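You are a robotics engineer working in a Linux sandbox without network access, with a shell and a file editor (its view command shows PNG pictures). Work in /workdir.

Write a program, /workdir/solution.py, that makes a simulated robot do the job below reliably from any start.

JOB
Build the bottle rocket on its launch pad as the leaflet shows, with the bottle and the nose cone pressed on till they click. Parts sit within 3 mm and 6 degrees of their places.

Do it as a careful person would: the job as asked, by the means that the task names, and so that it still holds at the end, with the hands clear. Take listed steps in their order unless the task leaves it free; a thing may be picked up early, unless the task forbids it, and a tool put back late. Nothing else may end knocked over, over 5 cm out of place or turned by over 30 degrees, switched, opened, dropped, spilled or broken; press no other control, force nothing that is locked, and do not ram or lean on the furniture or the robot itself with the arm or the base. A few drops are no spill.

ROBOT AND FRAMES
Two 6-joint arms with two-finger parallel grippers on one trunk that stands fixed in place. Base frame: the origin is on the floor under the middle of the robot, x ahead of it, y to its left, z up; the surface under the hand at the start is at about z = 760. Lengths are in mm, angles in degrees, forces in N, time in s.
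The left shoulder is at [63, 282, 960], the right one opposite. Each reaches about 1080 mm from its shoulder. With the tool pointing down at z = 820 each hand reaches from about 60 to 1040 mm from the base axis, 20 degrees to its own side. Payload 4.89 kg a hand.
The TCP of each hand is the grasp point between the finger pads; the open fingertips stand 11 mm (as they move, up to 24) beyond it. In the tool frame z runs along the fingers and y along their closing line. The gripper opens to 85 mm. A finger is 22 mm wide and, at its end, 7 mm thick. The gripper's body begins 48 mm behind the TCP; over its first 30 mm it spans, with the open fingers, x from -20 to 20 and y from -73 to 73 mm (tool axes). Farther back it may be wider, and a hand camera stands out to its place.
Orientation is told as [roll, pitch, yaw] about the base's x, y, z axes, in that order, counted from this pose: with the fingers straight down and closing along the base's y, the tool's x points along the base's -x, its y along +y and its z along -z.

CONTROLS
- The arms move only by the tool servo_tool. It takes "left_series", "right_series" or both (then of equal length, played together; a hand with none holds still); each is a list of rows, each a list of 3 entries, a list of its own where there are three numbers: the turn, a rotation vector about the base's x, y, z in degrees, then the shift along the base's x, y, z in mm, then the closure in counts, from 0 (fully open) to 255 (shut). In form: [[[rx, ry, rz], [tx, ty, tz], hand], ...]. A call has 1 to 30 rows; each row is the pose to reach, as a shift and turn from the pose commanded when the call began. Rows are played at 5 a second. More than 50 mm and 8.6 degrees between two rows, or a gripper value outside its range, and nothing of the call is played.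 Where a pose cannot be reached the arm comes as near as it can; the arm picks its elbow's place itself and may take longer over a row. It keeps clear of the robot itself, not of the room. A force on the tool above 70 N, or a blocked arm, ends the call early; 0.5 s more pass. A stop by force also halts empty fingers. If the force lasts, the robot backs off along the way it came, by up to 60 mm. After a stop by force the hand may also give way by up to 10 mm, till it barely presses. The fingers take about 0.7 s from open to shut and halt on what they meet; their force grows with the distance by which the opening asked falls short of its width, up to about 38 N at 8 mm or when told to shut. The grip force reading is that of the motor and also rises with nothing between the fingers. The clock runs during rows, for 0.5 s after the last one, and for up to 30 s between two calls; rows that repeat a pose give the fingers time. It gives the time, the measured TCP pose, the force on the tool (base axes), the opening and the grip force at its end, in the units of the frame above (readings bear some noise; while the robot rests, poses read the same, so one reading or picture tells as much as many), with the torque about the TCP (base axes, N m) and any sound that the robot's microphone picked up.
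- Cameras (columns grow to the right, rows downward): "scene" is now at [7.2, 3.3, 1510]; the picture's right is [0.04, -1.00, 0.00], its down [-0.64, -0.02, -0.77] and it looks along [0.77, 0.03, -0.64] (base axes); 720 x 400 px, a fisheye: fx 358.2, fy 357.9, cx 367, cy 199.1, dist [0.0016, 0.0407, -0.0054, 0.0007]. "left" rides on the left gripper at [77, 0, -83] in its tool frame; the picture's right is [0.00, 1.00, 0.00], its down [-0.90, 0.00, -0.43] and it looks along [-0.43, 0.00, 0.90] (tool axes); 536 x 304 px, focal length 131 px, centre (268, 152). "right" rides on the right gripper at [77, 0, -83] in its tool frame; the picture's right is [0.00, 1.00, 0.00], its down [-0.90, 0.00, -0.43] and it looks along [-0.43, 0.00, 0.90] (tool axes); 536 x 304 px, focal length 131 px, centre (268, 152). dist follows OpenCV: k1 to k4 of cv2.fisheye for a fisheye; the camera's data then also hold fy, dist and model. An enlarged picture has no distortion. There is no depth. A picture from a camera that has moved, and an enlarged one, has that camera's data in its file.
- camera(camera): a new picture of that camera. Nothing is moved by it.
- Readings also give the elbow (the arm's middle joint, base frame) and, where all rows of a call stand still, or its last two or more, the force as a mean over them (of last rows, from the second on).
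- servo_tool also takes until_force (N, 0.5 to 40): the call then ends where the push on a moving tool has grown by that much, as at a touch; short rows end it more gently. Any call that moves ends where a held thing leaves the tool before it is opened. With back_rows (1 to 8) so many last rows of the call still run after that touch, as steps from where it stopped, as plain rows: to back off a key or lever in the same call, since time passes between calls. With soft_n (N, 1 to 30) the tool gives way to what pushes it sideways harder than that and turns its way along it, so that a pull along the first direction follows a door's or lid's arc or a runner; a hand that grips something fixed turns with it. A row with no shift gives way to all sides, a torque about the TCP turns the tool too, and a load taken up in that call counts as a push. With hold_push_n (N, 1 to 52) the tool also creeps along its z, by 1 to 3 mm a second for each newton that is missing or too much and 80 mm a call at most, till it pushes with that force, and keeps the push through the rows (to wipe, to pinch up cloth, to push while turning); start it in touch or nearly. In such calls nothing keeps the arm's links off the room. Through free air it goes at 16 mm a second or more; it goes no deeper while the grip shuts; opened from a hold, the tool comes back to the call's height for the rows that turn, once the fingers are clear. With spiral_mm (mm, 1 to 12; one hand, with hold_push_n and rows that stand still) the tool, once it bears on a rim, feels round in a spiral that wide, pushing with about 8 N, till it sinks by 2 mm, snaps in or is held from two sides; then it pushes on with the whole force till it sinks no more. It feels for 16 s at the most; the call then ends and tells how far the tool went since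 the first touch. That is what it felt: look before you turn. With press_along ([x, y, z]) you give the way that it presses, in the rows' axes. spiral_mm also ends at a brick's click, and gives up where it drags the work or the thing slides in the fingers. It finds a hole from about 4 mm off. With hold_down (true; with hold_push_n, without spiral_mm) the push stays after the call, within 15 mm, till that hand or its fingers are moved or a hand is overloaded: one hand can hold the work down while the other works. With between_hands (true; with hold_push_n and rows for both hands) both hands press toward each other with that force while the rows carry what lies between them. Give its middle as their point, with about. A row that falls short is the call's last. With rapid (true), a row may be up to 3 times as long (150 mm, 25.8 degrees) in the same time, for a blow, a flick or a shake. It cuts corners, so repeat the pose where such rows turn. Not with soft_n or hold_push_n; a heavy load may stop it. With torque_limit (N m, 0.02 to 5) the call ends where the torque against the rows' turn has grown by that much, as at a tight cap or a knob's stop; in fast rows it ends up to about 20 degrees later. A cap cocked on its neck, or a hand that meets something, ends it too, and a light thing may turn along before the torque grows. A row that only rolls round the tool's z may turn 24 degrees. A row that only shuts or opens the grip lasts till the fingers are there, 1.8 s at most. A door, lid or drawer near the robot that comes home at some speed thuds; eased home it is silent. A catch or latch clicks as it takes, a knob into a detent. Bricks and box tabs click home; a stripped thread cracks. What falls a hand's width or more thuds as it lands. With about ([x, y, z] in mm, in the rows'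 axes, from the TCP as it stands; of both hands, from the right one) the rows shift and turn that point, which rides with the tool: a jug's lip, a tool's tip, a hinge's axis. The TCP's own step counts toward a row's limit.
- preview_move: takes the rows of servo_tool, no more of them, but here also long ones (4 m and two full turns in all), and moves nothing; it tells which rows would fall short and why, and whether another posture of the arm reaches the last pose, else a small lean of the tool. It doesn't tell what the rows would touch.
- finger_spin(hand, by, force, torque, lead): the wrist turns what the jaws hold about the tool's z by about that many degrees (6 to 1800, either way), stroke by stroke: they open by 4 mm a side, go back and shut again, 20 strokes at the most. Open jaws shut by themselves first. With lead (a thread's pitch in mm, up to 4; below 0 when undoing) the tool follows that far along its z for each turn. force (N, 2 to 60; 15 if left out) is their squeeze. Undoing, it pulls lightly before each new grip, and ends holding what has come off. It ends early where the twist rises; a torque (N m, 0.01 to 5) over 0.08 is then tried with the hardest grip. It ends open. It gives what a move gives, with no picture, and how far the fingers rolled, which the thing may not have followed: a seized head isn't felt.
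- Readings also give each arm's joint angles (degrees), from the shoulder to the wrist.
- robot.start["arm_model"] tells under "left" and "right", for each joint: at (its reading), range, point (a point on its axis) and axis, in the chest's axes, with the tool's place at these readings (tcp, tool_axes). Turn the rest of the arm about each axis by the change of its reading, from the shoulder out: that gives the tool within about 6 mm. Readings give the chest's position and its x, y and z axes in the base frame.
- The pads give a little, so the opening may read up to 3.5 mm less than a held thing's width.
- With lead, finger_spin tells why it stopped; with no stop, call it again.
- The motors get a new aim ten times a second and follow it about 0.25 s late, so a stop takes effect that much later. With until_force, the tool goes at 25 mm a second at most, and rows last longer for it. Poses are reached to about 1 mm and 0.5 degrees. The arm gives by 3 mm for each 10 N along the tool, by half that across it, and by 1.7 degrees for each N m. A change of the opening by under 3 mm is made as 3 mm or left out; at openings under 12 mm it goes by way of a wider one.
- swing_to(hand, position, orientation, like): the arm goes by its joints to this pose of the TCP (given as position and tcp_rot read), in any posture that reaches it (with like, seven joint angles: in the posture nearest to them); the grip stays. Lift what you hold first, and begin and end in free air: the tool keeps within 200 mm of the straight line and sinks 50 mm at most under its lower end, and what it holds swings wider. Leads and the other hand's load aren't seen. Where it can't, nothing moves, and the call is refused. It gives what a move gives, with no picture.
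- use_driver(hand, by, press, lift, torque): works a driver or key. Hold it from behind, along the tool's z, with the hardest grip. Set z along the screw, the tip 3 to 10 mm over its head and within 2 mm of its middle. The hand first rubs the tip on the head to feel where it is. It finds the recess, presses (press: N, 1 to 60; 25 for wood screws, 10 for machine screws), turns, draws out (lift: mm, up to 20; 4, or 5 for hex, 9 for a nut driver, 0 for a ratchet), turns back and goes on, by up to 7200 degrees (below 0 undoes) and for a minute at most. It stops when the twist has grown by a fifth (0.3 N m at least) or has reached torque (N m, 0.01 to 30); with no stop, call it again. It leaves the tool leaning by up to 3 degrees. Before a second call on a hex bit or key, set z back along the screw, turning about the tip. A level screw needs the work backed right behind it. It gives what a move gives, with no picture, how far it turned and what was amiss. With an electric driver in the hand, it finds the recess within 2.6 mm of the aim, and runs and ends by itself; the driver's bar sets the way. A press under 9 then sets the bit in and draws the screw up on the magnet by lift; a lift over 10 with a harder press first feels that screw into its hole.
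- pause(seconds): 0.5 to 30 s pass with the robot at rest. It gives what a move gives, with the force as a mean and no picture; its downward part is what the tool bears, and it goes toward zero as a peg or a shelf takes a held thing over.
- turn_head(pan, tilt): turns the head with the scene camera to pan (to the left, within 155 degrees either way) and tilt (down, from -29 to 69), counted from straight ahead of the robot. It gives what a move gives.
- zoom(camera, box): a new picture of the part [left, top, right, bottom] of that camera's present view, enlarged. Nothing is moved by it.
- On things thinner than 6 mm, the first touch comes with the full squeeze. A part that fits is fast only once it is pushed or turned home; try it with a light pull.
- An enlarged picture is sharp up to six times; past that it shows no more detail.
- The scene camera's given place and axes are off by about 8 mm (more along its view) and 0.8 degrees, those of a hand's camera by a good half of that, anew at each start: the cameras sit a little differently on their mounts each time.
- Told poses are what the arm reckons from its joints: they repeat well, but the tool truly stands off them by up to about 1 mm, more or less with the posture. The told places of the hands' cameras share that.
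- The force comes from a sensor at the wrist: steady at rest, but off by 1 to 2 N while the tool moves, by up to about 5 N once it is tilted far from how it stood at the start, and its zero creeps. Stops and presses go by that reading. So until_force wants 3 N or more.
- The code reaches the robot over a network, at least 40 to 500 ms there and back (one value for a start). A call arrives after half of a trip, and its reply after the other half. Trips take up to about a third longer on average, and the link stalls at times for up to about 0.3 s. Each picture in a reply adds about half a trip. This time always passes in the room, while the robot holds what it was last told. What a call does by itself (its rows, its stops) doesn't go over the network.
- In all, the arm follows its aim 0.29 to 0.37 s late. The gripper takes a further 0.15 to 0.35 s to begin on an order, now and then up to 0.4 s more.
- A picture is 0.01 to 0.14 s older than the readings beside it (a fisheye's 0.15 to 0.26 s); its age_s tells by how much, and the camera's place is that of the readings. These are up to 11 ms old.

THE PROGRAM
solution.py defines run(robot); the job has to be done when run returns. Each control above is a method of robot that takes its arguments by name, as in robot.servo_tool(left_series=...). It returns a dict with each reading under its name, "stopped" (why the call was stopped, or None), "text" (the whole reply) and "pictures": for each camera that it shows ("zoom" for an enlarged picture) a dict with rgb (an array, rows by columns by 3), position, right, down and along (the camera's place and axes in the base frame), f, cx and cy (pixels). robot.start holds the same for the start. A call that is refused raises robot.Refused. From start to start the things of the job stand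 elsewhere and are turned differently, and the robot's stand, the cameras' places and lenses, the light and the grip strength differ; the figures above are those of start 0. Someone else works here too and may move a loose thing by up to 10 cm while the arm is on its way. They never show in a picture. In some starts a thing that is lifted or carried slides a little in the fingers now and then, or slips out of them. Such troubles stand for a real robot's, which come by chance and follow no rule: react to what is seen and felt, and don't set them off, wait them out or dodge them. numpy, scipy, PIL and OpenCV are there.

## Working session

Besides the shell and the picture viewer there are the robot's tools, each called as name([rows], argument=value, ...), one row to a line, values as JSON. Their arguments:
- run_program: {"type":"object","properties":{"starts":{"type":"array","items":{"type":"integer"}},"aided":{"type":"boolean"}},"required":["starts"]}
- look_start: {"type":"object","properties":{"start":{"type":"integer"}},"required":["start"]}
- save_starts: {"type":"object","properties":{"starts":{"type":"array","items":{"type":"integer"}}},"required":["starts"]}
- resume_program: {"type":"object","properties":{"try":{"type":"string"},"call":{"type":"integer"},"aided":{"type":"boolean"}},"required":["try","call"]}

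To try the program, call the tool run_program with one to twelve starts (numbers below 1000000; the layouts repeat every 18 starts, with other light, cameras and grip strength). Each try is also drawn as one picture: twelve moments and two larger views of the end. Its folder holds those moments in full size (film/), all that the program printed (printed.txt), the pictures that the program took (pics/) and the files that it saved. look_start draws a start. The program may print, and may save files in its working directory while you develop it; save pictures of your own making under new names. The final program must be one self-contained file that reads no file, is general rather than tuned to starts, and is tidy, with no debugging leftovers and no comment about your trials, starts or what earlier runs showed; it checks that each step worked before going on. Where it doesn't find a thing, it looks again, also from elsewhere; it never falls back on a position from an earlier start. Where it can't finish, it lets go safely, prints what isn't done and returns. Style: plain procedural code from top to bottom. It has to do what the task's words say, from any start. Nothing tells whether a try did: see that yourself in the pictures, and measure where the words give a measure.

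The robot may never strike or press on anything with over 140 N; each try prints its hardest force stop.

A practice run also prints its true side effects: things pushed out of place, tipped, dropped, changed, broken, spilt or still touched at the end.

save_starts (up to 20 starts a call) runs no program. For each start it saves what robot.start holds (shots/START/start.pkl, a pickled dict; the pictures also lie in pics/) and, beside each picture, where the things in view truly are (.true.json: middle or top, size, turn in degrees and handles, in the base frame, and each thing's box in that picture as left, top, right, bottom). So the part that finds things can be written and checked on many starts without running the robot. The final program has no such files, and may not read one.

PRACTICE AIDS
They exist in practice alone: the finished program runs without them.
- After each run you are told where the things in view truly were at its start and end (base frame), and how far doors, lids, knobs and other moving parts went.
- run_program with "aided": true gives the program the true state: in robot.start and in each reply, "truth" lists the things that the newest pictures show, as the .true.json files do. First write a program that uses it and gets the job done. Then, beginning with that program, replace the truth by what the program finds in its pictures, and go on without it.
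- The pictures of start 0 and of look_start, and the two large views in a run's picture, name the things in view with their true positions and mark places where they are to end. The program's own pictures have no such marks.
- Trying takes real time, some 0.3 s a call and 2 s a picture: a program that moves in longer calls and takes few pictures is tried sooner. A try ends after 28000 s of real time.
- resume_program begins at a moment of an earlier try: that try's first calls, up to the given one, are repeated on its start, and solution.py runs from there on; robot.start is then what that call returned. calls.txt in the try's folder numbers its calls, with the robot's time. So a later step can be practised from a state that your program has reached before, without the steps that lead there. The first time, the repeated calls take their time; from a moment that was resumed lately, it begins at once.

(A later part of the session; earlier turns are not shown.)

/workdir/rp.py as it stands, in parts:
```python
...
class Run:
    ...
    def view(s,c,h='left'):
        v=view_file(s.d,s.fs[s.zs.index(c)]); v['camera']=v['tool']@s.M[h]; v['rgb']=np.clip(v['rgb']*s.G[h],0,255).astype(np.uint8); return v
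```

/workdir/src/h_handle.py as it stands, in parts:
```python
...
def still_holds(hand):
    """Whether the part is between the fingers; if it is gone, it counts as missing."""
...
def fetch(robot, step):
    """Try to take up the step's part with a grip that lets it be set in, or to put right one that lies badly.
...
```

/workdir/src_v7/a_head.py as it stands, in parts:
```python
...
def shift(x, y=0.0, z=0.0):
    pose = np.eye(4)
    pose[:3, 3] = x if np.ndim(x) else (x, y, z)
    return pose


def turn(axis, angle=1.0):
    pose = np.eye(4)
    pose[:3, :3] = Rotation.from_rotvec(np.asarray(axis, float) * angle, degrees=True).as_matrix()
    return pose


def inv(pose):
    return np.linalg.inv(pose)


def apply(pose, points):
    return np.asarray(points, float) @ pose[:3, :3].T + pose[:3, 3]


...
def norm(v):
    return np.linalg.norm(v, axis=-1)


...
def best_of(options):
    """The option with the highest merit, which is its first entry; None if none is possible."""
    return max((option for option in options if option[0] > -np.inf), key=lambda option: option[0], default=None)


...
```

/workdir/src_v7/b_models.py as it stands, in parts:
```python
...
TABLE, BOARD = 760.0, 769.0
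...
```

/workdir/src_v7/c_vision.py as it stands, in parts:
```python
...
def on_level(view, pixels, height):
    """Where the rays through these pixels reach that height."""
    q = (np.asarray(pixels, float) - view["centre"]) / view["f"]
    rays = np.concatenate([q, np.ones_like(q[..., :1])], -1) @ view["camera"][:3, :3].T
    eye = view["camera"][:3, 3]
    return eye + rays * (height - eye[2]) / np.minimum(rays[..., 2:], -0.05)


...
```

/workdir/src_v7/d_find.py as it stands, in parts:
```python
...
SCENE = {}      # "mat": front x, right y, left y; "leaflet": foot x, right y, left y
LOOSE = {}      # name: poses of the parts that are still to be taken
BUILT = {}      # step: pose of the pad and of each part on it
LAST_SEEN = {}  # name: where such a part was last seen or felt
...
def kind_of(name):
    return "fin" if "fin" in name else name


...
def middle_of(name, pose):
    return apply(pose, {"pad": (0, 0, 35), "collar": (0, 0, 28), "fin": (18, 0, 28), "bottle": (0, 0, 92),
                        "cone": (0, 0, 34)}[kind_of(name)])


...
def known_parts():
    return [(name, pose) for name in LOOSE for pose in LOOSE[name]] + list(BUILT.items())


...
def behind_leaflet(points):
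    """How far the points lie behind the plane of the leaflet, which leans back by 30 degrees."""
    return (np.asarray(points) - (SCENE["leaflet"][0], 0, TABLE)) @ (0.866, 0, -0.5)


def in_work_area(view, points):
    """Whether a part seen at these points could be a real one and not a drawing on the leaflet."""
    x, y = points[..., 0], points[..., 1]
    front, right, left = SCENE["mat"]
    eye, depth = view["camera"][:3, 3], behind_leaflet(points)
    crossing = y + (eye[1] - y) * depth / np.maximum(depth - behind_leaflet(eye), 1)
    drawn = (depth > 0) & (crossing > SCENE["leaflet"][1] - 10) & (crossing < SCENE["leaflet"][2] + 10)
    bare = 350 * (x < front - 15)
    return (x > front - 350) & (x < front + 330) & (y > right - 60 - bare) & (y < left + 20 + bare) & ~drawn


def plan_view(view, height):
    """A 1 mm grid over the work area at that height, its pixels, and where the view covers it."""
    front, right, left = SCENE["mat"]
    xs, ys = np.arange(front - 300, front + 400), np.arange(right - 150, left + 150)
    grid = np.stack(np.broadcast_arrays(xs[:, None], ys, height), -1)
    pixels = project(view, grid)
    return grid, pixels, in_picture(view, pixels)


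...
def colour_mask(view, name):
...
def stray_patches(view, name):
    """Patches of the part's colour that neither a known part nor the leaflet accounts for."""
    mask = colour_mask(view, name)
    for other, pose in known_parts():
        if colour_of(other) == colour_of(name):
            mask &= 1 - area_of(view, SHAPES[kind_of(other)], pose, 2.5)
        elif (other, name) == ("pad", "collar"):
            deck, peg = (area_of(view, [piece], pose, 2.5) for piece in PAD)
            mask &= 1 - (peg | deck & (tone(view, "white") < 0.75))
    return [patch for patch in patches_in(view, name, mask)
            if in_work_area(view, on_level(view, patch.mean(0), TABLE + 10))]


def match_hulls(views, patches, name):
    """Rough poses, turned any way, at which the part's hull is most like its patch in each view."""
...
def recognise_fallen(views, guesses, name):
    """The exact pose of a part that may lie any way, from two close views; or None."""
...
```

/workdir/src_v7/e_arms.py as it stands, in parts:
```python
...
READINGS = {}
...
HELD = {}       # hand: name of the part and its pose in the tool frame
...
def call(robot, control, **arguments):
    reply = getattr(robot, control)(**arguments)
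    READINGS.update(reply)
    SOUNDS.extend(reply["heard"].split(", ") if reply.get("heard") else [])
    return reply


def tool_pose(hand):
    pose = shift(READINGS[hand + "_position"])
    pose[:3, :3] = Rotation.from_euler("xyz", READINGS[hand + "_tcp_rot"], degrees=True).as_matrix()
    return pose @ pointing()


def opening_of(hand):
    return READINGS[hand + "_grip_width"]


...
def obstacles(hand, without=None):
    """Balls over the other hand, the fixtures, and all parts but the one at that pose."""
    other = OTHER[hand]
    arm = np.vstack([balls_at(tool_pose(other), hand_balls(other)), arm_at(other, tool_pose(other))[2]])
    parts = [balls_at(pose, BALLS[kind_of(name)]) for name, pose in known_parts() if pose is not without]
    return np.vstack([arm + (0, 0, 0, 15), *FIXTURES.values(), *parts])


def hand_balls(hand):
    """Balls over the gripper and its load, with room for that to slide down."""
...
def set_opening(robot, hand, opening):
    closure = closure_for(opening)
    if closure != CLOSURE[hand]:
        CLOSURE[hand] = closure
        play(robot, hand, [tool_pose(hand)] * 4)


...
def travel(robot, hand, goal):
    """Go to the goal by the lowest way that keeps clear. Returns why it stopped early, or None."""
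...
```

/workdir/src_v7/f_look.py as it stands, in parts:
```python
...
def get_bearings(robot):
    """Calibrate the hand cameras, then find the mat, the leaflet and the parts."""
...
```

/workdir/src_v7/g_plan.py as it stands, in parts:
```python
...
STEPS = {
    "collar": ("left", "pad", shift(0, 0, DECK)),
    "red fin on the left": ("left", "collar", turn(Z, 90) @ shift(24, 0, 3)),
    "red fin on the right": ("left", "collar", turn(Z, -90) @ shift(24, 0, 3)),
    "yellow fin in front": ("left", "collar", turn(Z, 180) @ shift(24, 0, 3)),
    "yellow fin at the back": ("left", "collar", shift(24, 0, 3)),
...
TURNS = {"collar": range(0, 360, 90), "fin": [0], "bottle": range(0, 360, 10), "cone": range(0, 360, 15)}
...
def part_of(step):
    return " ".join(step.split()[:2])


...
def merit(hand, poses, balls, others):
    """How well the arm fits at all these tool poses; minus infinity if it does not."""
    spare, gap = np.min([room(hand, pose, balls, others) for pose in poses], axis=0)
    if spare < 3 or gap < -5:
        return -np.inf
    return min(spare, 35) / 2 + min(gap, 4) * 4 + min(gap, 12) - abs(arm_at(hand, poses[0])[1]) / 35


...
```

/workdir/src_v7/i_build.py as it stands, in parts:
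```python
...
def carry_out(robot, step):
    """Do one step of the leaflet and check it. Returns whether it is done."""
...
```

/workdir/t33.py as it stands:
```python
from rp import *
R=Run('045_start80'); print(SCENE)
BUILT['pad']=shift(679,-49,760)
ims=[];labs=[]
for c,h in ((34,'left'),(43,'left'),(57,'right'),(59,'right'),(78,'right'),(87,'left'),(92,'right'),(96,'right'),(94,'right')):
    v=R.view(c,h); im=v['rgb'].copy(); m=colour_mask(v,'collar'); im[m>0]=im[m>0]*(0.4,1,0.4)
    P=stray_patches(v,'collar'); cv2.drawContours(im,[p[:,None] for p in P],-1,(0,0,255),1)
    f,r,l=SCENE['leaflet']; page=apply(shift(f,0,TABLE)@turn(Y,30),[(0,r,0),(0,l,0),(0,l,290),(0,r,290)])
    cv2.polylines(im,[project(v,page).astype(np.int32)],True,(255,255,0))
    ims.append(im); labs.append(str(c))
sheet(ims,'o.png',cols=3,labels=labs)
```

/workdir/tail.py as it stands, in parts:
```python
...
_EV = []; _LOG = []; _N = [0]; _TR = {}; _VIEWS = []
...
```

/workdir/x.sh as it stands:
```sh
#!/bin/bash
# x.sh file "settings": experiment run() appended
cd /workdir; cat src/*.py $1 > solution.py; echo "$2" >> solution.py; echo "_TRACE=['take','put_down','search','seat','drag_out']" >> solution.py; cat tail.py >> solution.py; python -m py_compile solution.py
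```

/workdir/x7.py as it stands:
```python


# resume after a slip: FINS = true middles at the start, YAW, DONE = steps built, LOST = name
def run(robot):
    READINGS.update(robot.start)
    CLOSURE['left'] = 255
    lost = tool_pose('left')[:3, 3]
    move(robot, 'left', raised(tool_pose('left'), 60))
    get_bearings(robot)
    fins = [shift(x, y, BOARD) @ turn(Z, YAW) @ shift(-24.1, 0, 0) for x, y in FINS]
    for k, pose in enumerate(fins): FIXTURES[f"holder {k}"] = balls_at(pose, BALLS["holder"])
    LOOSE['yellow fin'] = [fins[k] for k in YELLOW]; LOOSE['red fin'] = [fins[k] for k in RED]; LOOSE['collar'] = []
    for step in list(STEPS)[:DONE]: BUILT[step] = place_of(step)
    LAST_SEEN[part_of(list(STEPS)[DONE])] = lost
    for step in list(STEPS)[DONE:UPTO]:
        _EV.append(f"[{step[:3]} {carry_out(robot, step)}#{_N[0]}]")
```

View /workdir/o.png

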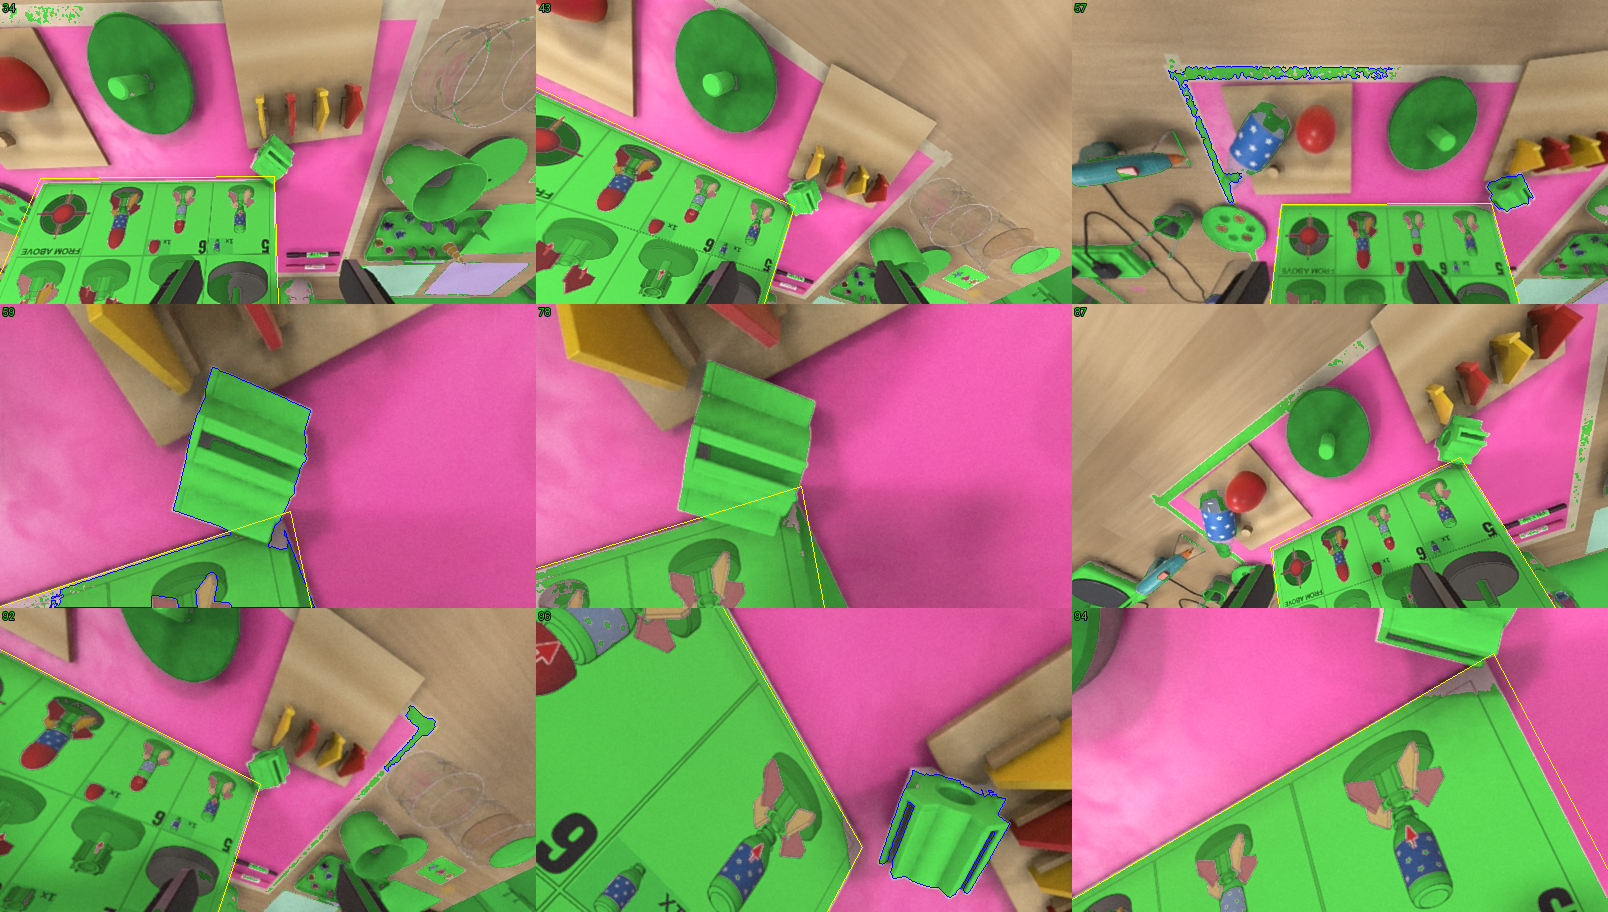

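```bash
cd /workdir && ./e.sh <<'EOF'
cut('d','def in_work_area(view, points):','def plan_view(view, height):','''def hidden_by_leaflet(view, points):
    """Whether the leaflet stands between the camera and these points, or nearly so."""
    eye, y, depth = view["camera"][:3, 3], points[..., 1], behind_leaflet(points)
    crossing = y + (eye[1] - y) * depth / np.maximum(depth - behind_leaflet(eye), 1)
    return (depth > -4) & (crossing > SCENE["leaflet"][1] - 10) & (crossing < SCENE["leaflet"][2] + 10)


def in_work_area(view, points):
    """Whether a part seen at these points could be a real one and not a drawing on the leaflet."""
    x, y = points[..., 0], points[..., 1]
    front, right, left = SCENE["mat"]
    bare = 350 * (x < front - 15)
    near = (x > front - 350) & (x < front + 330) & (y > right - 60 - bare) & (y < left + 20 + bare)
    return near & ~hidden_by_leaflet(view, points)


''')
rep('d','''    mask = colour_mask(view, name)
    for other, pose in known_parts():
''','''    mask = colour_mask(view, name)
    if name == "collar":
        mask &= ~hidden_by_leaflet(view, on_level(view, np.indices(mask.shape[::-1]).T, TABLE))
    for other, pose in known_parts():
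''')
EOF
sed -n '/^def behind_leaflet/,/^def plan_view/p' src/d_find.py | head -30
cat >> t33.py <<'EOF'
for a,b in (((59,'right'),(96,'right')),((78,'right'),(96,'right')),((59,'right'),(78,'right'))):
    vs=[R.view(*a),R.view(*b)]
    P=[max(stray_patches(v,'collar'),key=cv2.contourArea) for v in vs]
    pose=recognise_fallen(vs,match_hulls(vs,P,'collar'),'collar')
    print(a,b,None if pose is None else (apply(pose,(0,0,22.5)),pose[:3,2],pose[:3,0]))
EOF
python t33.py
```

```text
def behind_leaflet(points):
    """How far the points lie behind the plane of the leaflet, which leans back by 30 degrees."""
    return (np.asarray(points) - (SCENE["leaflet"][0], 0, TABLE)) @ (0.866, 0, -0.5)


def hidden_by_leaflet(view, points):
    """Whether the leaflet stands between the camera and these points, or nearly so."""
    eye, y, depth = view["camera"][:3, 3], points[..., 1], behind_leaflet(points)
    crossing = y + (eye[1] - y) * depth / np.maximum(depth - behind_leaflet(eye), 1)
    return (depth > -4) & (crossing > SCENE["leaflet"][1] - 10) & (crossing < SCENE["leaflet"][2] + 10)


def in_work_area(view, points):
    """Whether a part seen at these points could be a real one and not a drawing on the leaflet."""
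    x, y = points[..., 0], points[..., 1]
    front, right, left = SCENE["mat"]
    bare = 350 * (x < front - 15)
    near = (x > front - 350) & (x < front + 330) & (y > right - 60 - bare) & (y < left + 20 + bare)
    return near & ~hidden_by_leaflet(view, points)


def plan_view(view, height):
{'mat': (np.float64(632.0156193584316), np.float64(-385.0607083050909), np.float64(287.17886609966456)), 'leaflet': (np.float64(825.0156193584316), np.float64(-302.0607083050909), np.float64(123.93929169490912))}
    rest [0.96, 1.07, 0.64]
(59, 'right') (96, 'right') (array([778.68, 115.42, 790.84]), array([0.66, 0.75, 0.01]), array([-0.67,  0.59, -0.46]))
    rest [0.97, 1.06, 0.63]
(78, 'right') (96, 'right') (array([778.76, 115.68, 790.87]), array([0.66, 0.75, 0.  ]), array([ 0.66, -0.58,  0.47]))
    rest [0.98, 1.06, 0.62]
(59, 'right') (78, 'right') (array([778.69, 115.35, 790.75]), array([0.66, 0.75, 0.  ]), array([-0.67,  0.58, -0.47]))
```

View /workdir/o.png

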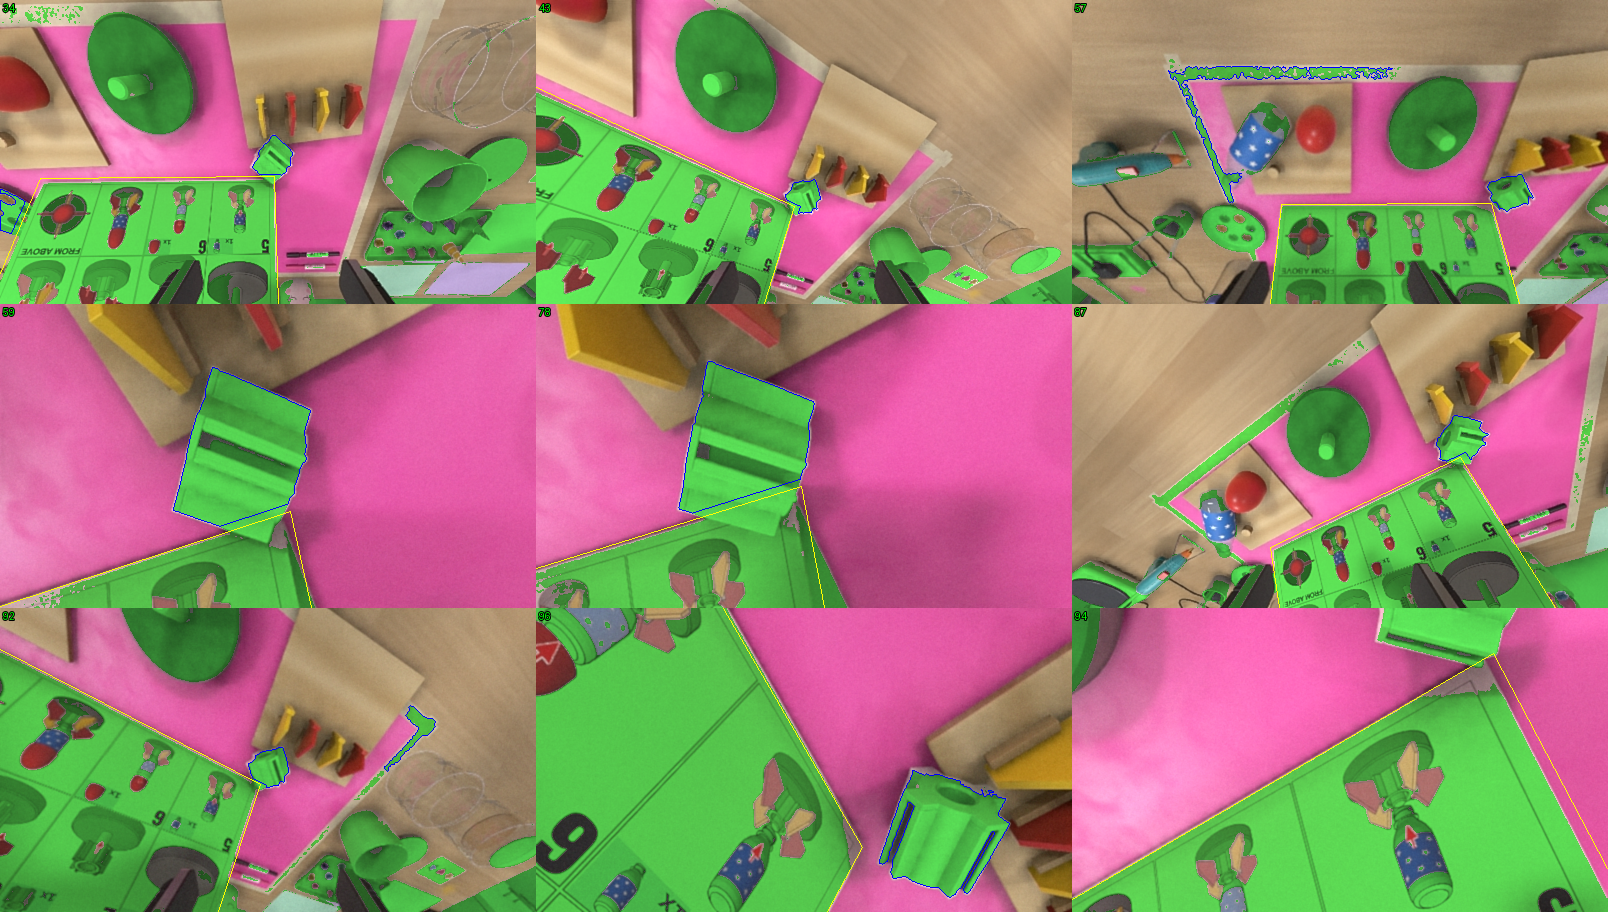

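```bash
cd /workdir && ./x.sh x7.py "FINS=((709,222),(714,182),(718,143),(721,103)); YAW=6; YELLOW=(1,3); RED=(0,2); DONE=0; UPTO=1"
```

```text
(no output)
```

resume_program(try="045_start80", call=31)

```text
start 80: the program ran to its end; ended at 190 s after 91 calls; force stops 0; side effects: none; picture: runs/046_start80/film.png
truly, at the start (base frame, mm): launch pad middle [679.0, -49.0, 802.0], turned -90.0 degrees; fin collar middle [828.0, 198.0, 782.0], turned 2.0 degrees; rocket fin middle [709.0, 222.0, 800.0], turned 6.0 degrees; rocket fin middle [714.0, 182.0, 800.0], turned 6.0 degrees; rocket fin middle [718.0, 143.0, 800.0], turned 6.0 degrees; rocket fin middle [722.0, 103.0, 800.0], turned 6.0 degrees; rocket bottle middle [707.0, -317.0, 794.0], turned 49.0 degrees; nose cone middle [678.0, -217.0, 805.0], turned -89.0 degrees; short bottle sleeve middle [675.0, 355.0, 804.0], turned -90.0 degrees; glue gun switch middle [715.0, -466.0, 846.0], turned to -12.0 degrees (shut -12.0, open 12.0); rocket second parts board middle [711.0, -254.0, 772.0], turned -89.0 degrees; rocket first parts board middle [674.0, 158.0, 770.0], turned -84.0 degrees; tall bottle sleeve middle [675.0, 485.0, 817.0], turned -90.0 degrees; plain bank tube middle [805.0, 360.0, 810.0], turned -90.0 degrees; hot glue stick middle [715.0, -536.0, 865.0], turned 0.0 degrees; hot glue gun middle [715.0, -496.0, 815.0], turned 90.0 degrees
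truly, at the end (base frame, mm): launch pad middle [679.0, -49.0, 802.0], turned -90.0 degrees; fin collar middle [679.0, -48.0, 812.0], turned 180.0 degrees; rocket fin middle [709.0, 222.0, 800.0], turned 6.0 degrees; rocket fin middle [715.0, 182.0, 800.0], turned 7.0 degrees; rocket fin middle [718.0, 143.0, 800.0], turned 6.0 degrees; rocket fin middle [720.0, 103.0, 800.0], turned 6.0 degrees; rocket bottle middle [707.0, -317.0, 794.0], turned 49.0 degrees; nose cone middle [678.0, -217.0, 805.0], turned -89.0 degrees; leaflet middle [920.0, -90.0, 893.0], turned -90.0 degrees; rocket first parts board middle [674.0, 158.0, 770.0], turned -84.0 degrees; rocket second parts board middle [711.0, -254.0, 772.0], turned -89.0 degrees; coin middle [885.0, -379.0, 765.0], turned 60.0 degrees; coin middle [858.0, -395.0, 765.0], turned 110.0 degrees; short bottle sleeve middle [675.0, 355.0, 804.0], turned -90.0 degrees; marker cap middle [1024.0, 166.0, 767.0], turned -178.0 degrees; plain bank tube middle [805.0, 360.0, 810.0], turned -90.0 degrees
truly, parts that move: glue gun switch turns from -12 (shut) to 12 (open) degrees: -12 at the start, -12 to -12 on the way, -12 at the end
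                                                                                                                                                                                                                                                                                                                                                                                                                                                                                                                                                                                                                                                                                                                                                                                                                                                                                                                                                                                                                                                                                                                                                                                                                                                                                                                                                                                                                                                                                                                                                                                                                                                                                                                                                                                                                                                                                                                                                                                                                                                                                                                                                                                                                                                                                                                                                                                                                                                                                                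                                                                    END ['collar'] 89 [col True#89]
```

```bash
cd /workdir && cat > x8.py <<'EOF'


# the part of step TEST is released at random spots of the mat, TRIALS times, and fetched again
def run(robot):
    READINGS.update(robot.start)
    rng = np.random.default_rng(int(robot.start['pictures']['left']['rgb'].sum()) + SEED)
    get_bearings(robot)
    step = TEST
    hand, kind, name = STEPS[step][0], kind_of(step), part_of(step)
    if 'fin' in step: carry_out(robot, 'collar')
    for s in {'bottle': ['collar'], 'cone': ['collar', 'bottle']}.get(step, []): FAKE[s] = place_of(s) if s == 'collar' else FAKE['collar'] @ STEPS[s][2]
    for trial in range(TRIALS + 1):
        n = 0
        while n < 10 and not still_holds(hand):
            n += 1
            if not fetch(robot, step): break
        _EV.append(f"[{'ok' if still_holds(hand) else 'FAIL'}{n}#{_N[0]}]")
        if not still_holds(hand) or trial == TRIALS: break
        if trial == 0:
            origin = middle_of(name, tool_pose(hand) @ HELD[hand][1]); first = tool_pose(hand) @ HELD[hand][1]
            if kind == 'fin': HIDE.append(LOOSE[name][0])
        for _ in range(40):
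            p = origin + (BUILT['pad'][:3, 3] - origin) * rng.uniform(-0.1, 0.8) + (0, rng.uniform(-30, 30), 0)
            p[0] = rng.uniform(SCENE['leaflet'][0] - BACK[1], SCENE['leaflet'][0] - BACK[0]); p[2] = TABLE + rng.uniform(*HIGH)
            att = turn((*rng.normal(size=2), 0), TILT) @ turn(Z, rng.uniform(-60, 60)) @ shift(-first[:3, 3]) @ first
            pose = shift(p - middle_of(name, att)) @ att
            best = best_of((merit(hand, [pose @ turn(Z, a) @ inv(HELD[hand][1])], hand_balls(hand), obstacles(hand)), a) for a in TURNS[kind])
            if best and best[0] > 20: break
        if best: travel(robot, hand, pose @ turn(Z, best[1]) @ inv(HELD[hand][1]))
        if still_holds(hand):
            set_opening(robot, hand, opening_of(hand) + 12)
            LAST_SEEN[name] = tool_pose(hand)[:3, 3]; del HELD[hand]
        call(robot, 'pause', seconds=1.5)
        print('DROPPED', trial, p)
FAKE = {}; HIDE = []
def place_of(step):
    _, base, place = STEPS[step]
    return (shift(BUILT["pad"][:3, 3]) if base == "pad" else FAKE.get(base, BUILT.get(base))) @ place
_plan_step = plan_step
def plan_step(hand, step):
    name = part_of(step); keep = LOOSE.get(name, [])
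    if HIDE:
        LOOSE[name] = [p for p in keep if norm((p - HIDE[0])[:3, 3]) > 4]; LOOSE['other fin'] = HIDE[:1]
    r = _plan_step(hand, step); LOOSE[name] = keep; LOOSE.pop('other fin', None)
    return r
_ppr = plan_putting_right
def plan_putting_right(hand, name, pose):
    return None if HIDE and norm((pose - HIDE[0])[:3, 3]) < 4 else _ppr(hand, name, pose)
EOF
./x.sh x8.py "TEST='collar'; TRIALS=4; SEED=1; TILT=14; BACK=(35,110); HIGH=(95,125)"
```

```text
(no output)
```

run_program(starts=[8,2,7,12,14,15,16,17], aided=true)

```text
start 8: the program ran to its end; ended at 299 s after 148 calls; force stops 0; side effects: none; picture: runs/047_start8/film.png
truly, at the start (base frame, mm): launch pad middle [679.0, -49.0, 802.0], turned -90.0 degrees; fin collar middle [828.0, 198.0, 782.0], turned 2.0 degrees; rocket fin middle [709.0, 222.0, 800.0], turned 6.0 degrees; rocket fin middle [714.0, 182.0, 800.0], turned 6.0 degrees; rocket fin middle [718.0, 143.0, 800.0], turned 6.0 degrees; rocket fin middle [722.0, 103.0, 800.0], turned 6.0 degrees; rocket bottle middle [707.0, -317.0, 794.0], turned 49.0 degrees; nose cone middle [678.0, -217.0, 805.0], turned -89.0 degrees; glue gun switch middle [715.0, -466.0, 846.0], turned to -12.0 degrees (shut -12.0, open 12.0); rocket second parts board middle [711.0, -254.0, 772.0], turned -89.0 degrees; hot glue stick middle [715.0, -536.0, 865.0], turned 0.0 degrees; hot glue gun middle [715.0, -496.0, 815.0], turned 90.0 degrees; short bottle sleeve middle [675.0, 355.0, 804.0], turned -90.0 degrees; hot glue stick middle [827.0, -495.0, 813.0], turned 61.0 degrees; rocket first parts board middle [674.0, 158.0, 770.0], turned -84.0 degrees; coin middle [858.0, -395.0, 765.0], turned 110.0 degrees
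truly, at the end (base frame, mm): launch pad middle [679.0, -49.0, 802.0], turned -90.0 degrees; fin collar middle [800.0, 21.0, 789.0], turned 92.0 degrees; rocket fin middle [709.0, 222.0, 800.0], turned 6.0 degrees; rocket fin middle [714.0, 182.0, 800.0], turned 6.0 degrees; rocket fin middle [718.0, 143.0, 800.0], turned 6.0 degrees; rocket fin middle [722.0, 103.0, 800.0], turned 6.0 degrees; rocket bottle middle [707.0, -317.0, 794.0], turned 49.0 degrees; nose cone middle [678.0, -217.0, 805.0], turned -89.0 degrees; short bottle sleeve middle [675.0, 355.0, 804.0], turned -90.0 degrees; glue gun switch middle [715.0, -466.0, 846.0], turned to -12.0 degrees (shut -12.0, open 12.0); tall bottle sleeve middle [675.0, 485.0, 817.0], turned -90.0 degrees; rocket second parts board middle [711.0, -254.0, 772.0], turned -89.0 degrees; hot glue stick middle [715.0, -536.0, 865.0], turned 0.0 degrees; hot glue gun middle [715.0, -496.0, 815.0], turned 90.0 degrees; rocket first parts board middle [674.0, 158.0, 770.0], turned -84.0 degrees; plain bank tube middle [805.0, 360.0, 810.0], turned -90.0 degrees
truly, parts that move: glue gun switch turns from -12 (shut) to 12 (open) degrees: -12 at the start, -12 to -12 on the way, -12 at the end; glue gun trigger slides from 0 (shut) to 10 (open) mm: -0 at the start, -0 to -0 on the way, -0 at the end
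                                                                                                                                                                                                                                                                                                                                                                                                                                                                                                                                                                                                                                                                                                                                                                                                                                                                                                                                                                                                                                                                                                                                                                                                                                                                                                                                                                                                                                                                                                                                                                                                                                                                                                                                                                                                                                                                                                                                                                                                                                                                                                                                                                                                                                                                                                                                                                                                                                                                                                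                                                      END ['pad'] 148 [ok1#29] [ok1#54] [FAIL1#148]

start 2: the program ran to its end; ended at 281 s after 164 calls; force stops 0; side effects: rocket collar is still touched; picture: runs/047_start2/film.png
truly, at the start (base frame, mm): launch pad middle [674.0, 75.0, 802.0], turned -98.0 degrees; fin collar middle [662.0, 257.0, 791.0], turned -87.0 degrees; rocket fin middle [744.0, 320.0, 800.0], turned 3.0 degrees; rocket fin middle [746.0, 280.0, 800.0], turned 3.0 degrees; rocket fin middle [748.0, 241.0, 800.0], turned 3.0 degrees; rocket fin middle [749.0, 201.0, 800.0], turned 3.0 degrees; rocket bottle middle [746.0, -86.0, 795.0], turned 152.0 degrees; nose cone middle [680.0, -148.0, 805.0], turned -85.0 degrees; short bottle sleeve middle [675.0, 455.0, 804.0], turned -90.0 degrees; rocket first parts board middle [705.0, 259.0, 770.0], turned -87.0 degrees; tall bottle sleeve middle [675.0, 585.0, 817.0], turned -90.0 degrees; rocket second parts board middle [715.0, -183.0, 772.0], turned -85.0 degrees; plain bank tube middle [805.0, 460.0, 810.0], turned -90.0 degrees; glue gun switch middle [715.0, -366.0, 846.0], turned to -12.0 degrees (shut -12.0, open 12.0)
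truly, at the end (base frame, mm): launch pad middle [674.0, 75.0, 802.0], turned -98.0 degrees; fin collar middle [804.0, 222.0, 851.0], turned 51.0 degrees; rocket fin middle [744.0, 320.0, 800.0], turned 3.0 degrees; rocket fin middle [746.0, 281.0, 800.0], turned 3.0 degrees; rocket fin middle [718.0, 239.0, 800.0], turned 3.0 degrees; rocket fin middle [647.0, 197.0, 800.0], turned -3.0 degrees; rocket bottle middle [746.0, -86.0, 795.0], turned 152.0 degrees; nose cone middle [680.0, -148.0, 805.0], turned -85.0 degrees; rocket first parts board middle [705.0, 259.0, 770.0], turned -87.0 degrees; leaflet middle [920.0, 10.0, 893.0], turned -90.0 degrees; plain bank tube middle [805.0, 460.0, 810.0], turned -90.0 degrees; glue gun switch middle [715.0, -366.0, 846.0], turned to -12.0 degrees (shut -12.0, open 12.0); felt-tip marker middle [1024.0, 319.0, 767.0], turned -178.0 degrees; hot glue stick middle [715.0, -436.0, 865.0], turned 0.0 degrees; short bottle sleeve middle [675.0, 455.0, 804.0], turned -90.0 degrees; hot glue gun middle [715.0, -396.0, 815.0], turned 90.0 degrees
truly, parts that move: glue gun switch turns from -12 (shut) to 12 (open) degrees: -12 at the start, -12 to -12 on the way, -12 at the end; glue gun trigger slides from 0 (shut) to 10 (open) mm: -0 at the start, -0 to -0 on the way, -0 at the end
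                                                                                                                                                                                                                                                                                                                                                                                                                                                                                                                                                                                                                                                                                                                                                                                                                                                                                                                                                                                                                                                                                                                                                                                                                                                                                                                                                                                                                                                                                                                                                                                                                                                                                                                                                                                                                                                                                                                                                                                                                                                                                                                                                                                                                                                                                                                                                                                                                                                                                                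           END ['pad'] 164 DROP#30 DROP#32 take!#33 [ok2#55] [ok1#84] [ok1#110] [ok1#135] [ok1#164]

start 7: the program ran to its end; ended at 372 s after 159 calls; force stops 0; side effects: none; picture: runs/047_start7/film.png
truly, at the start (base frame, mm): launch pad middle [841.0, 86.0, 802.0], turned -91.0 degrees; fin collar middle [770.0, 368.0, 791.0], turned -174.0 degrees; rocket fin middle [853.0, 357.0, 800.0], turned -1.0 degrees; rocket fin middle [853.0, 317.0, 800.0], turned -1.0 degrees; rocket fin middle [852.0, 277.0, 800.0], turned -1.0 degrees; rocket fin middle [852.0, 237.0, 800.0], turned -1.0 degrees; rocket bottle middle [749.0, -160.0, 794.0], turned -143.0 degrees; nose cone middle [775.0, -73.0, 805.0], turned -90.0 degrees; short bottle sleeve middle [775.0, 505.0, 804.0], turned -90.0 degrees; tall bottle sleeve middle [775.0, 635.0, 817.0], turned -90.0 degrees; rocket first parts board middle [811.0, 298.0, 770.0], turned -91.0 degrees; rocket second parts board middle [807.0, -110.0, 772.0], turned -90.0 degrees; plain bank tube middle [905.0, 510.0, 810.0], turned -90.0 degrees; glue gun switch middle [815.0, -316.0, 846.0], turned to -12.0 degrees (shut -12.0, open 12.0); hot glue stick middle [815.0, -386.0, 865.0], turned 0.0 degrees; hot glue gun middle [815.0, -346.0, 815.0], turned 90.0 degrees
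truly, at the end (base frame, mm): launch pad middle [841.0, 86.0, 802.0], turned -91.0 degrees; fin collar middle [985.0, 310.0, 789.0], turned -58.0 degrees; rocket fin middle [835.0, 358.0, 800.0], turned -1.0 degrees; rocket fin middle [801.0, 319.0, 800.0], turned 0.0 degrees; rocket fin middle [852.0, 277.0, 800.0], turned -1.0 degrees; rocket fin middle [852.0, 237.0, 800.0], turned -1.0 degrees; rocket bottle middle [749.0, -160.0, 794.0], turned -143.0 degrees; nose cone middle [775.0, -73.0, 805.0], turned -90.0 degrees; hot glue stick middle [815.0, -386.0, 865.0], turned 0.0 degrees; glue gun switch middle [815.0, -316.0, 846.0], turned to -12.0 degrees (shut -12.0, open 12.0); hot glue gun middle [815.0, -346.0, 815.0], turned 90.0 degrees; glue gun trigger middle [815.0, -355.0, 804.0], slid to -0.0 (shut 0.0, open 10.0); short bottle sleeve middle [775.0, 505.0, 804.0], turned -90.0 degrees; rocket first parts board middle [811.0, 298.0, 770.0], turned -91.0 degrees; rocket second parts board middle [807.0, -110.0, 772.0], turned -90.0 degrees; tall bottle sleeve middle [775.0, 635.0, 817.0], turned -90.0 degrees
truly, parts that move: glue gun switch turns from -12 (shut) to 12 (open) degrees: -12 at the start, -12 to -12 on the way, -12 at the end; hot plate switch turns from -12 (shut) to 12 (open) degrees: -12 at the start, -12 to -12 on the way, -12 at the end; glue gun trigger slides from 0 (shut) to 10 (open) mm: -0 at the start, -0 to -0 on the way, -0 at the end
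                                                                                                                                                                                                                                                                                                                                                                                                                                                                                                                                                                                                                                                                                                                                                                                                                                                                                                                                                                                                                                                                                                                                                                                                                                                                                                                                                                                                                                                                                                                                                                                                                                                                                                                                                                                                                                                                                                                                                                                                                                                                                                                                                                                                                                                                                                                                                                                                                                                                                                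                                                               END ['pad'] 159 [ok1#30] [FAIL1#159]

start 12: the program ran to its end; ended at 255 s after 121 calls; force stops 0; side effects: none; picture: runs/047_start12/film.png
truly, at the start (base frame, mm): launch pad middle [849.0, -51.0, 802.0], turned -74.0 degrees; fin collar middle [818.0, 140.0, 791.0], turned -87.0 degrees; rocket fin middle [899.0, 205.0, 800.0], turned 3.0 degrees; rocket fin middle [901.0, 165.0, 800.0], turned 3.0 degrees; rocket fin middle [904.0, 125.0, 800.0], turned 3.0 degrees; rocket fin middle [906.0, 85.0, 800.0], turned 3.0 degrees; rocket bottle middle [920.0, -263.0, 795.0], turned 10.0 degrees; nose cone middle [830.0, -238.0, 805.0], turned -94.0 degrees; glue gun switch middle [865.0, -466.0, 846.0], turned to -12.0 degrees (shut -12.0, open 12.0); hot glue stick middle [865.0, -536.0, 865.0], turned 0.0 degrees; hot glue gun middle [865.0, -496.0, 815.0], turned 90.0 degrees; short bottle sleeve middle [825.0, 355.0, 804.0], turned -90.0 degrees; glue gun trigger middle [865.0, -505.0, 804.0], slid to -0.0 (shut 0.0, open 10.0); rocket second parts board middle [860.0, -278.0, 772.0], turned -94.0 degrees; rocket first parts board middle [861.0, 142.0, 770.0], turned -87.0 degrees; tall bottle sleeve middle [825.0, 485.0, 817.0], turned -90.0 degrees
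truly, at the end (base frame, mm): launch pad middle [849.0, -51.0, 802.0], turned -74.0 degrees; fin collar middle [951.0, -16.0, 789.0], turned -99.0 degrees; rocket fin middle [899.0, 205.0, 800.0], turned 3.0 degrees; rocket fin middle [901.0, 165.0, 800.0], turned 3.0 degrees; rocket fin middle [904.0, 125.0, 800.0], turned 3.0 degrees; rocket fin middle [906.0, 85.0, 800.0], turned 3.0 degrees; rocket bottle middle [920.0, -263.0, 795.0], turned 10.0 degrees; nose cone middle [830.0, -238.0, 805.0], turned -94.0 degrees; short bottle sleeve middle [825.0, 355.0, 804.0], turned -90.0 degrees; tall bottle sleeve middle [825.0, 485.0, 817.0], turned -90.0 degrees; glue gun switch middle [865.0, -466.0, 846.0], turned to -12.0 degrees (shut -12.0, open 12.0); rocket second parts board middle [860.0, -278.0, 772.0], turned -94.0 degrees; hot glue stick middle [865.0, -536.0, 865.0], turned 0.0 degrees; hot glue gun middle [865.0, -496.0, 815.0], turned 90.0 degrees; glue gun trigger middle [865.0, -505.0, 804.0], slid to -0.0 (shut 0.0, open 10.0)
truly, parts that move: glue gun switch turns from -12 (shut) to 12 (open) degrees: -12 at the start, -12 to -12 on the way, -12 at the end; glue gun trigger slides from 0 (shut) to 10 (open) mm: -0 at the start, -0 to -0 on the way, -0 at the end
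                                                                                                                                                                                                                                                                                                                                                                                                                                                                                                                                                                                                                                                                                                                                                                                                                                                                                                                                                                                                                                                                                                                                                                                                                                                                                                                                                                                                                                                                                                                                                                                                                                                                                                                                                                                                                                                                                                                                                                                                                                                                                                                                                                                                                                                                                                                                                                                                                                                                                                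                                                               END ['pad'] 121 [ok1#30] [FAIL1#121]

start 14: the program ran to its end; ended at 430 s after 248 calls; force stops 0; side effects: rocket collar is still touched; picture: runs/047_start14/film.png
truly, at the start (base frame, mm): launch pad middle [772.0, -51.0, 802.0], turned -83.0 degrees; fin collar middle [762.0, 131.0, 791.0], turned 31.0 degrees; rocket fin middle [858.0, 196.0, 800.0], turned -10.0 degrees; rocket fin middle [851.0, 156.0, 800.0], turned -10.0 degrees; rocket fin middle [844.0, 117.0, 800.0], turned -10.0 degrees; rocket fin middle [837.0, 77.0, 800.0], turned -10.0 degrees; rocket bottle middle [859.0, -248.0, 794.0], turned -124.0 degrees; nose cone middle [775.0, -246.0, 805.0], turned -85.0 degrees; short bottle sleeve middle [775.0, 355.0, 804.0], turned -90.0 degrees; rocket first parts board middle [806.0, 144.0, 770.0], turned -100.0 degrees
truly, at the end (base frame, mm): launch pad middle [772.0, -51.0, 802.0], turned -83.0 degrees; fin collar middle [885.0, 20.0, 847.0], turned -69.0 degrees; rocket fin middle [858.0, 196.0, 800.0], turned -10.0 degrees; rocket fin middle [851.0, 156.0, 800.0], turned -10.0 degrees; rocket fin middle [844.0, 117.0, 800.0], turned -10.0 degrees; rocket fin middle [789.0, 83.0, 800.0], turned -5.0 degrees; rocket bottle middle [859.0, -248.0, 794.0], turned -124.0 degrees; nose cone middle [775.0, -246.0, 805.0], turned -85.0 degrees; leaflet middle [1020.0, -90.0, 893.0], turned -90.0 degrees; rocket first parts board middle [806.0, 144.0, 770.0], turned -100.0 degrees; rocket second parts board middle [810.0, -281.0, 772.0], turned -85.0 degrees; felt-tip marker middle [1124.0, 219.0, 767.0], turned -178.0 degrees; plain bank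 tube middle [905.0, 360.0, 810.0], turned -90.0 degrees; short bottle sleeve middle [775.0, 355.0, 804.0], turned -90.0 degrees; glue gun switch middle [815.0, -466.0, 846.0], turned to -12.0 degrees (shut -12.0, open 12.0); felt-tip marker middle [1169.0, 219.0, 767.0], turned -178.0 degrees
truly, parts that move: glue gun switch turns from -12 (shut) to 12 (open) degrees: -12 at the start, -12 to -12 on the way, -12 at the end; glue gun trigger slides from 0 (shut) to 10 (open) mm: -0 at the start, -0 to -0 on the way, -0 at the end
                                                                                                                                                                                                                                                                                                                                                                                                                                                                                                                                                                                                                                                                                                                                                                                                                                                                                                                                                                                                                                                                                                                                                                                                                                                                                                                                                                                                                                                                                                                                                                                                                                                                                                                                                                                                                                                                                                                                 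                                                                                                                                                                                                                                                                                                                                                                                                                                                                                                                                                                               END ['pad'] 248 [ok1#31] [ok2#83] take!#106 take!#151 [ok5#198] [ok1#223] [ok1#248]

start 15: the program ran to its end; ended at 504 s after 221 calls; force stops 0; side effects: none; picture: runs/047_start15/film.png
truly, at the start (base frame, mm): launch pad middle [718.0, 24.0, 802.0], turned -81.0 degrees; fin collar middle [662.0, 222.0, 791.0], turned -95.0 degrees; rocket fin middle [751.0, 275.0, 800.0], turned -5.0 degrees; rocket fin middle [748.0, 235.0, 800.0], turned -5.0 degrees; rocket fin middle [744.0, 195.0, 800.0], turned -5.0 degrees; rocket fin middle [741.0, 155.0, 800.0], turned -5.0 degrees; rocket bottle middle [775.0, -178.0, 794.0], turned -32.0 degrees; nose cone middle [676.0, -192.0, 805.0], turned -89.0 degrees; short bottle sleeve middle [675.0, 405.0, 804.0], turned -90.0 degrees; rocket first parts board middle [704.0, 219.0, 770.0], turned -95.0 degrees; tall bottle sleeve middle [675.0, 535.0, 817.0], turned -90.0 degrees; plain bank tube middle [805.0, 410.0, 810.0], turned -90.0 degrees; rocket second parts board middle [708.0, -230.0, 772.0], turned -89.0 degrees; slotted card lid middle [805.0, 540.0, 767.0], turned -90.0 degrees; glue gun switch middle [715.0, -416.0, 846.0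], turned to -12.0 degrees (shut -12.0, open 12.0); card ear middle [928.0, 490.0, 783.0], turned -75.0 degrees
truly, at the end (base frame, mm): launch pad middle [718.0, 24.0, 802.0], turned -81.0 degrees; fin collar middle [794.0, 120.0, 790.0], turned -158.0 degrees; rocket fin middle [751.0, 275.0, 800.0], turned -5.0 degrees; rocket fin middle [748.0, 235.0, 800.0], turned -5.0 degrees; rocket fin middle [724.0, 197.0, 800.0], turned -5.0 degrees; rocket fin middle [722.0, 158.0, 800.0], turned -5.0 degrees; rocket bottle middle [775.0, -178.0, 794.0], turned -32.0 degrees; nose cone middle [676.0, -192.0, 805.0], turned -89.0 degrees; short bottle sleeve middle [675.0, 405.0, 804.0], turned -90.0 degrees; glue gun switch middle [715.0, -416.0, 846.0], turned to -12.0 degrees (shut -12.0, open 12.0); hot glue gun middle [715.0, -446.0, 815.0], turned 90.0 degrees; glue gun trigger middle [715.0, -455.0, 804.0], slid to -0.0 (shut 0.0, open 10.0); tall bottle sleeve middle [675.0, 535.0, 817.0], turned -90.0 degrees; rocket second parts board middle [708.0, -230.0, 772.0], turned -89.0 degrees; rocket first parts board middle [704.0, 219.0, 770.0], turned -95.0 degrees; plain bank tube middle [805.0, 410.0, 810.0], turned -90.0 degrees
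truly, parts that move: glue gun switch turns from -12 (shut) to 12 (open) degrees: -12 at the start, -12 to -12 on the way, -12 at the end; glue gun trigger slides from 0 (shut) to 10 (open) mm: -0 at the start, -0 to -0 on the way, -0 at the end
                                                                                                                                                                                                                                                                                                                                                                                                                                                                                                                                                                                                                                                                                                                                                                                                                                                                                                                                                                                                                                                                                                                                                                                                                                                                                                                                                                                                                                                                                                                                                                                                                                                                                                                                                                                                                                                                                                                                                                                                                                                                                                                                                                                                                                        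                                                                                                                                                                                                                                                                                                    END ['pad'] 221 [ok1#31] [ok1#60] [ok2#114] [FAIL1#221]

start 16: the program ran to its end; ended at 436 s after 213 calls; force stops 0; side effects: none; picture: runs/047_start16/film.png
truly, at the start (base frame, mm): launch pad middle [746.0, 123.0, 802.0], turned -97.0 degrees; fin collar middle [717.0, 305.0, 791.0], turned -90.0 degrees; rocket fin middle [802.0, 365.0, 800.0], turned 0.0 degrees; rocket fin middle [802.0, 325.0, 800.0], turned 0.0 degrees; rocket fin middle [802.0, 285.0, 800.0], turned 0.0 degrees; rocket fin middle [802.0, 245.0, 800.0], turned 0.0 degrees; rocket bottle middle [798.0, -59.0, 794.0], turned 170.0 degrees; nose cone middle [724.0, -72.0, 805.0], turned -94.0 degrees; short bottle sleeve middle [725.0, 505.0, 804.0], turned -90.0 degrees; tall bottle sleeve middle [725.0, 635.0, 817.0], turned -90.0 degrees; glue gun switch middle [765.0, -316.0, 846.0], turned to -12.0 degrees (shut -12.0, open 12.0); rocket second parts board middle [753.0, -112.0, 772.0], turned -94.0 degrees; plain bank tube middle [855.0, 510.0, 810.0], turned -90.0 degrees; hot glue stick middle [765.0, -386.0, 865.0], turned 0.0 degrees; rocket first parts board middle [760.0, 305.0, 770.0], turned -90.0 degrees; hot glue gun middle [765.0, -346.0, 815.0], turned 90.0 degrees
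truly, at the end (base frame, mm): launch pad middle [746.0, 123.0, 802.0], turned -97.0 degrees; fin collar middle [844.0, 187.0, 787.0], turned 127.0 degrees; rocket fin middle [802.0, 365.0, 800.0], turned 0.0 degrees; rocket fin middle [802.0, 325.0, 800.0], turned 0.0 degrees; rocket fin middle [802.0, 285.0, 800.0], turned 0.0 degrees; rocket fin middle [808.0, 245.0, 800.0], turned 0.0 degrees; rocket bottle middle [798.0, -59.0, 794.0], turned 170.0 degrees; nose cone middle [724.0, -72.0, 805.0], turned -94.0 degrees; hot glue stick middle [765.0, -386.0, 865.0], turned 0.0 degrees; glue gun switch middle [765.0, -316.0, 846.0], turned to -12.0 degrees (shut -12.0, open 12.0); hot glue gun middle [765.0, -346.0, 815.0], turned 90.0 degrees; glue gun trigger middle [765.0, -355.0, 804.0], slid to -0.0 (shut 0.0, open 10.0); short bottle sleeve middle [725.0, 505.0, 804.0], turned -90.0 degrees; rocket first parts board middle [760.0, 305.0, 770.0], turned -90.0 degrees; rocket second parts board middle [753.0, -112.0, 772.0], turned -94.0 degrees; hot glue stick middle [877.0, -345.0, 813.0], turned 61.0 degrees
truly, parts that move: glue gun switch turns from -12 (shut) to 12 (open) degrees: -12 at the start, -12 to -12 on the way, -12 at the end; glue gun trigger slides from 0 (shut) to 10 (open) mm: -0 at the start, -0 to -0 on the way, -0 at the end
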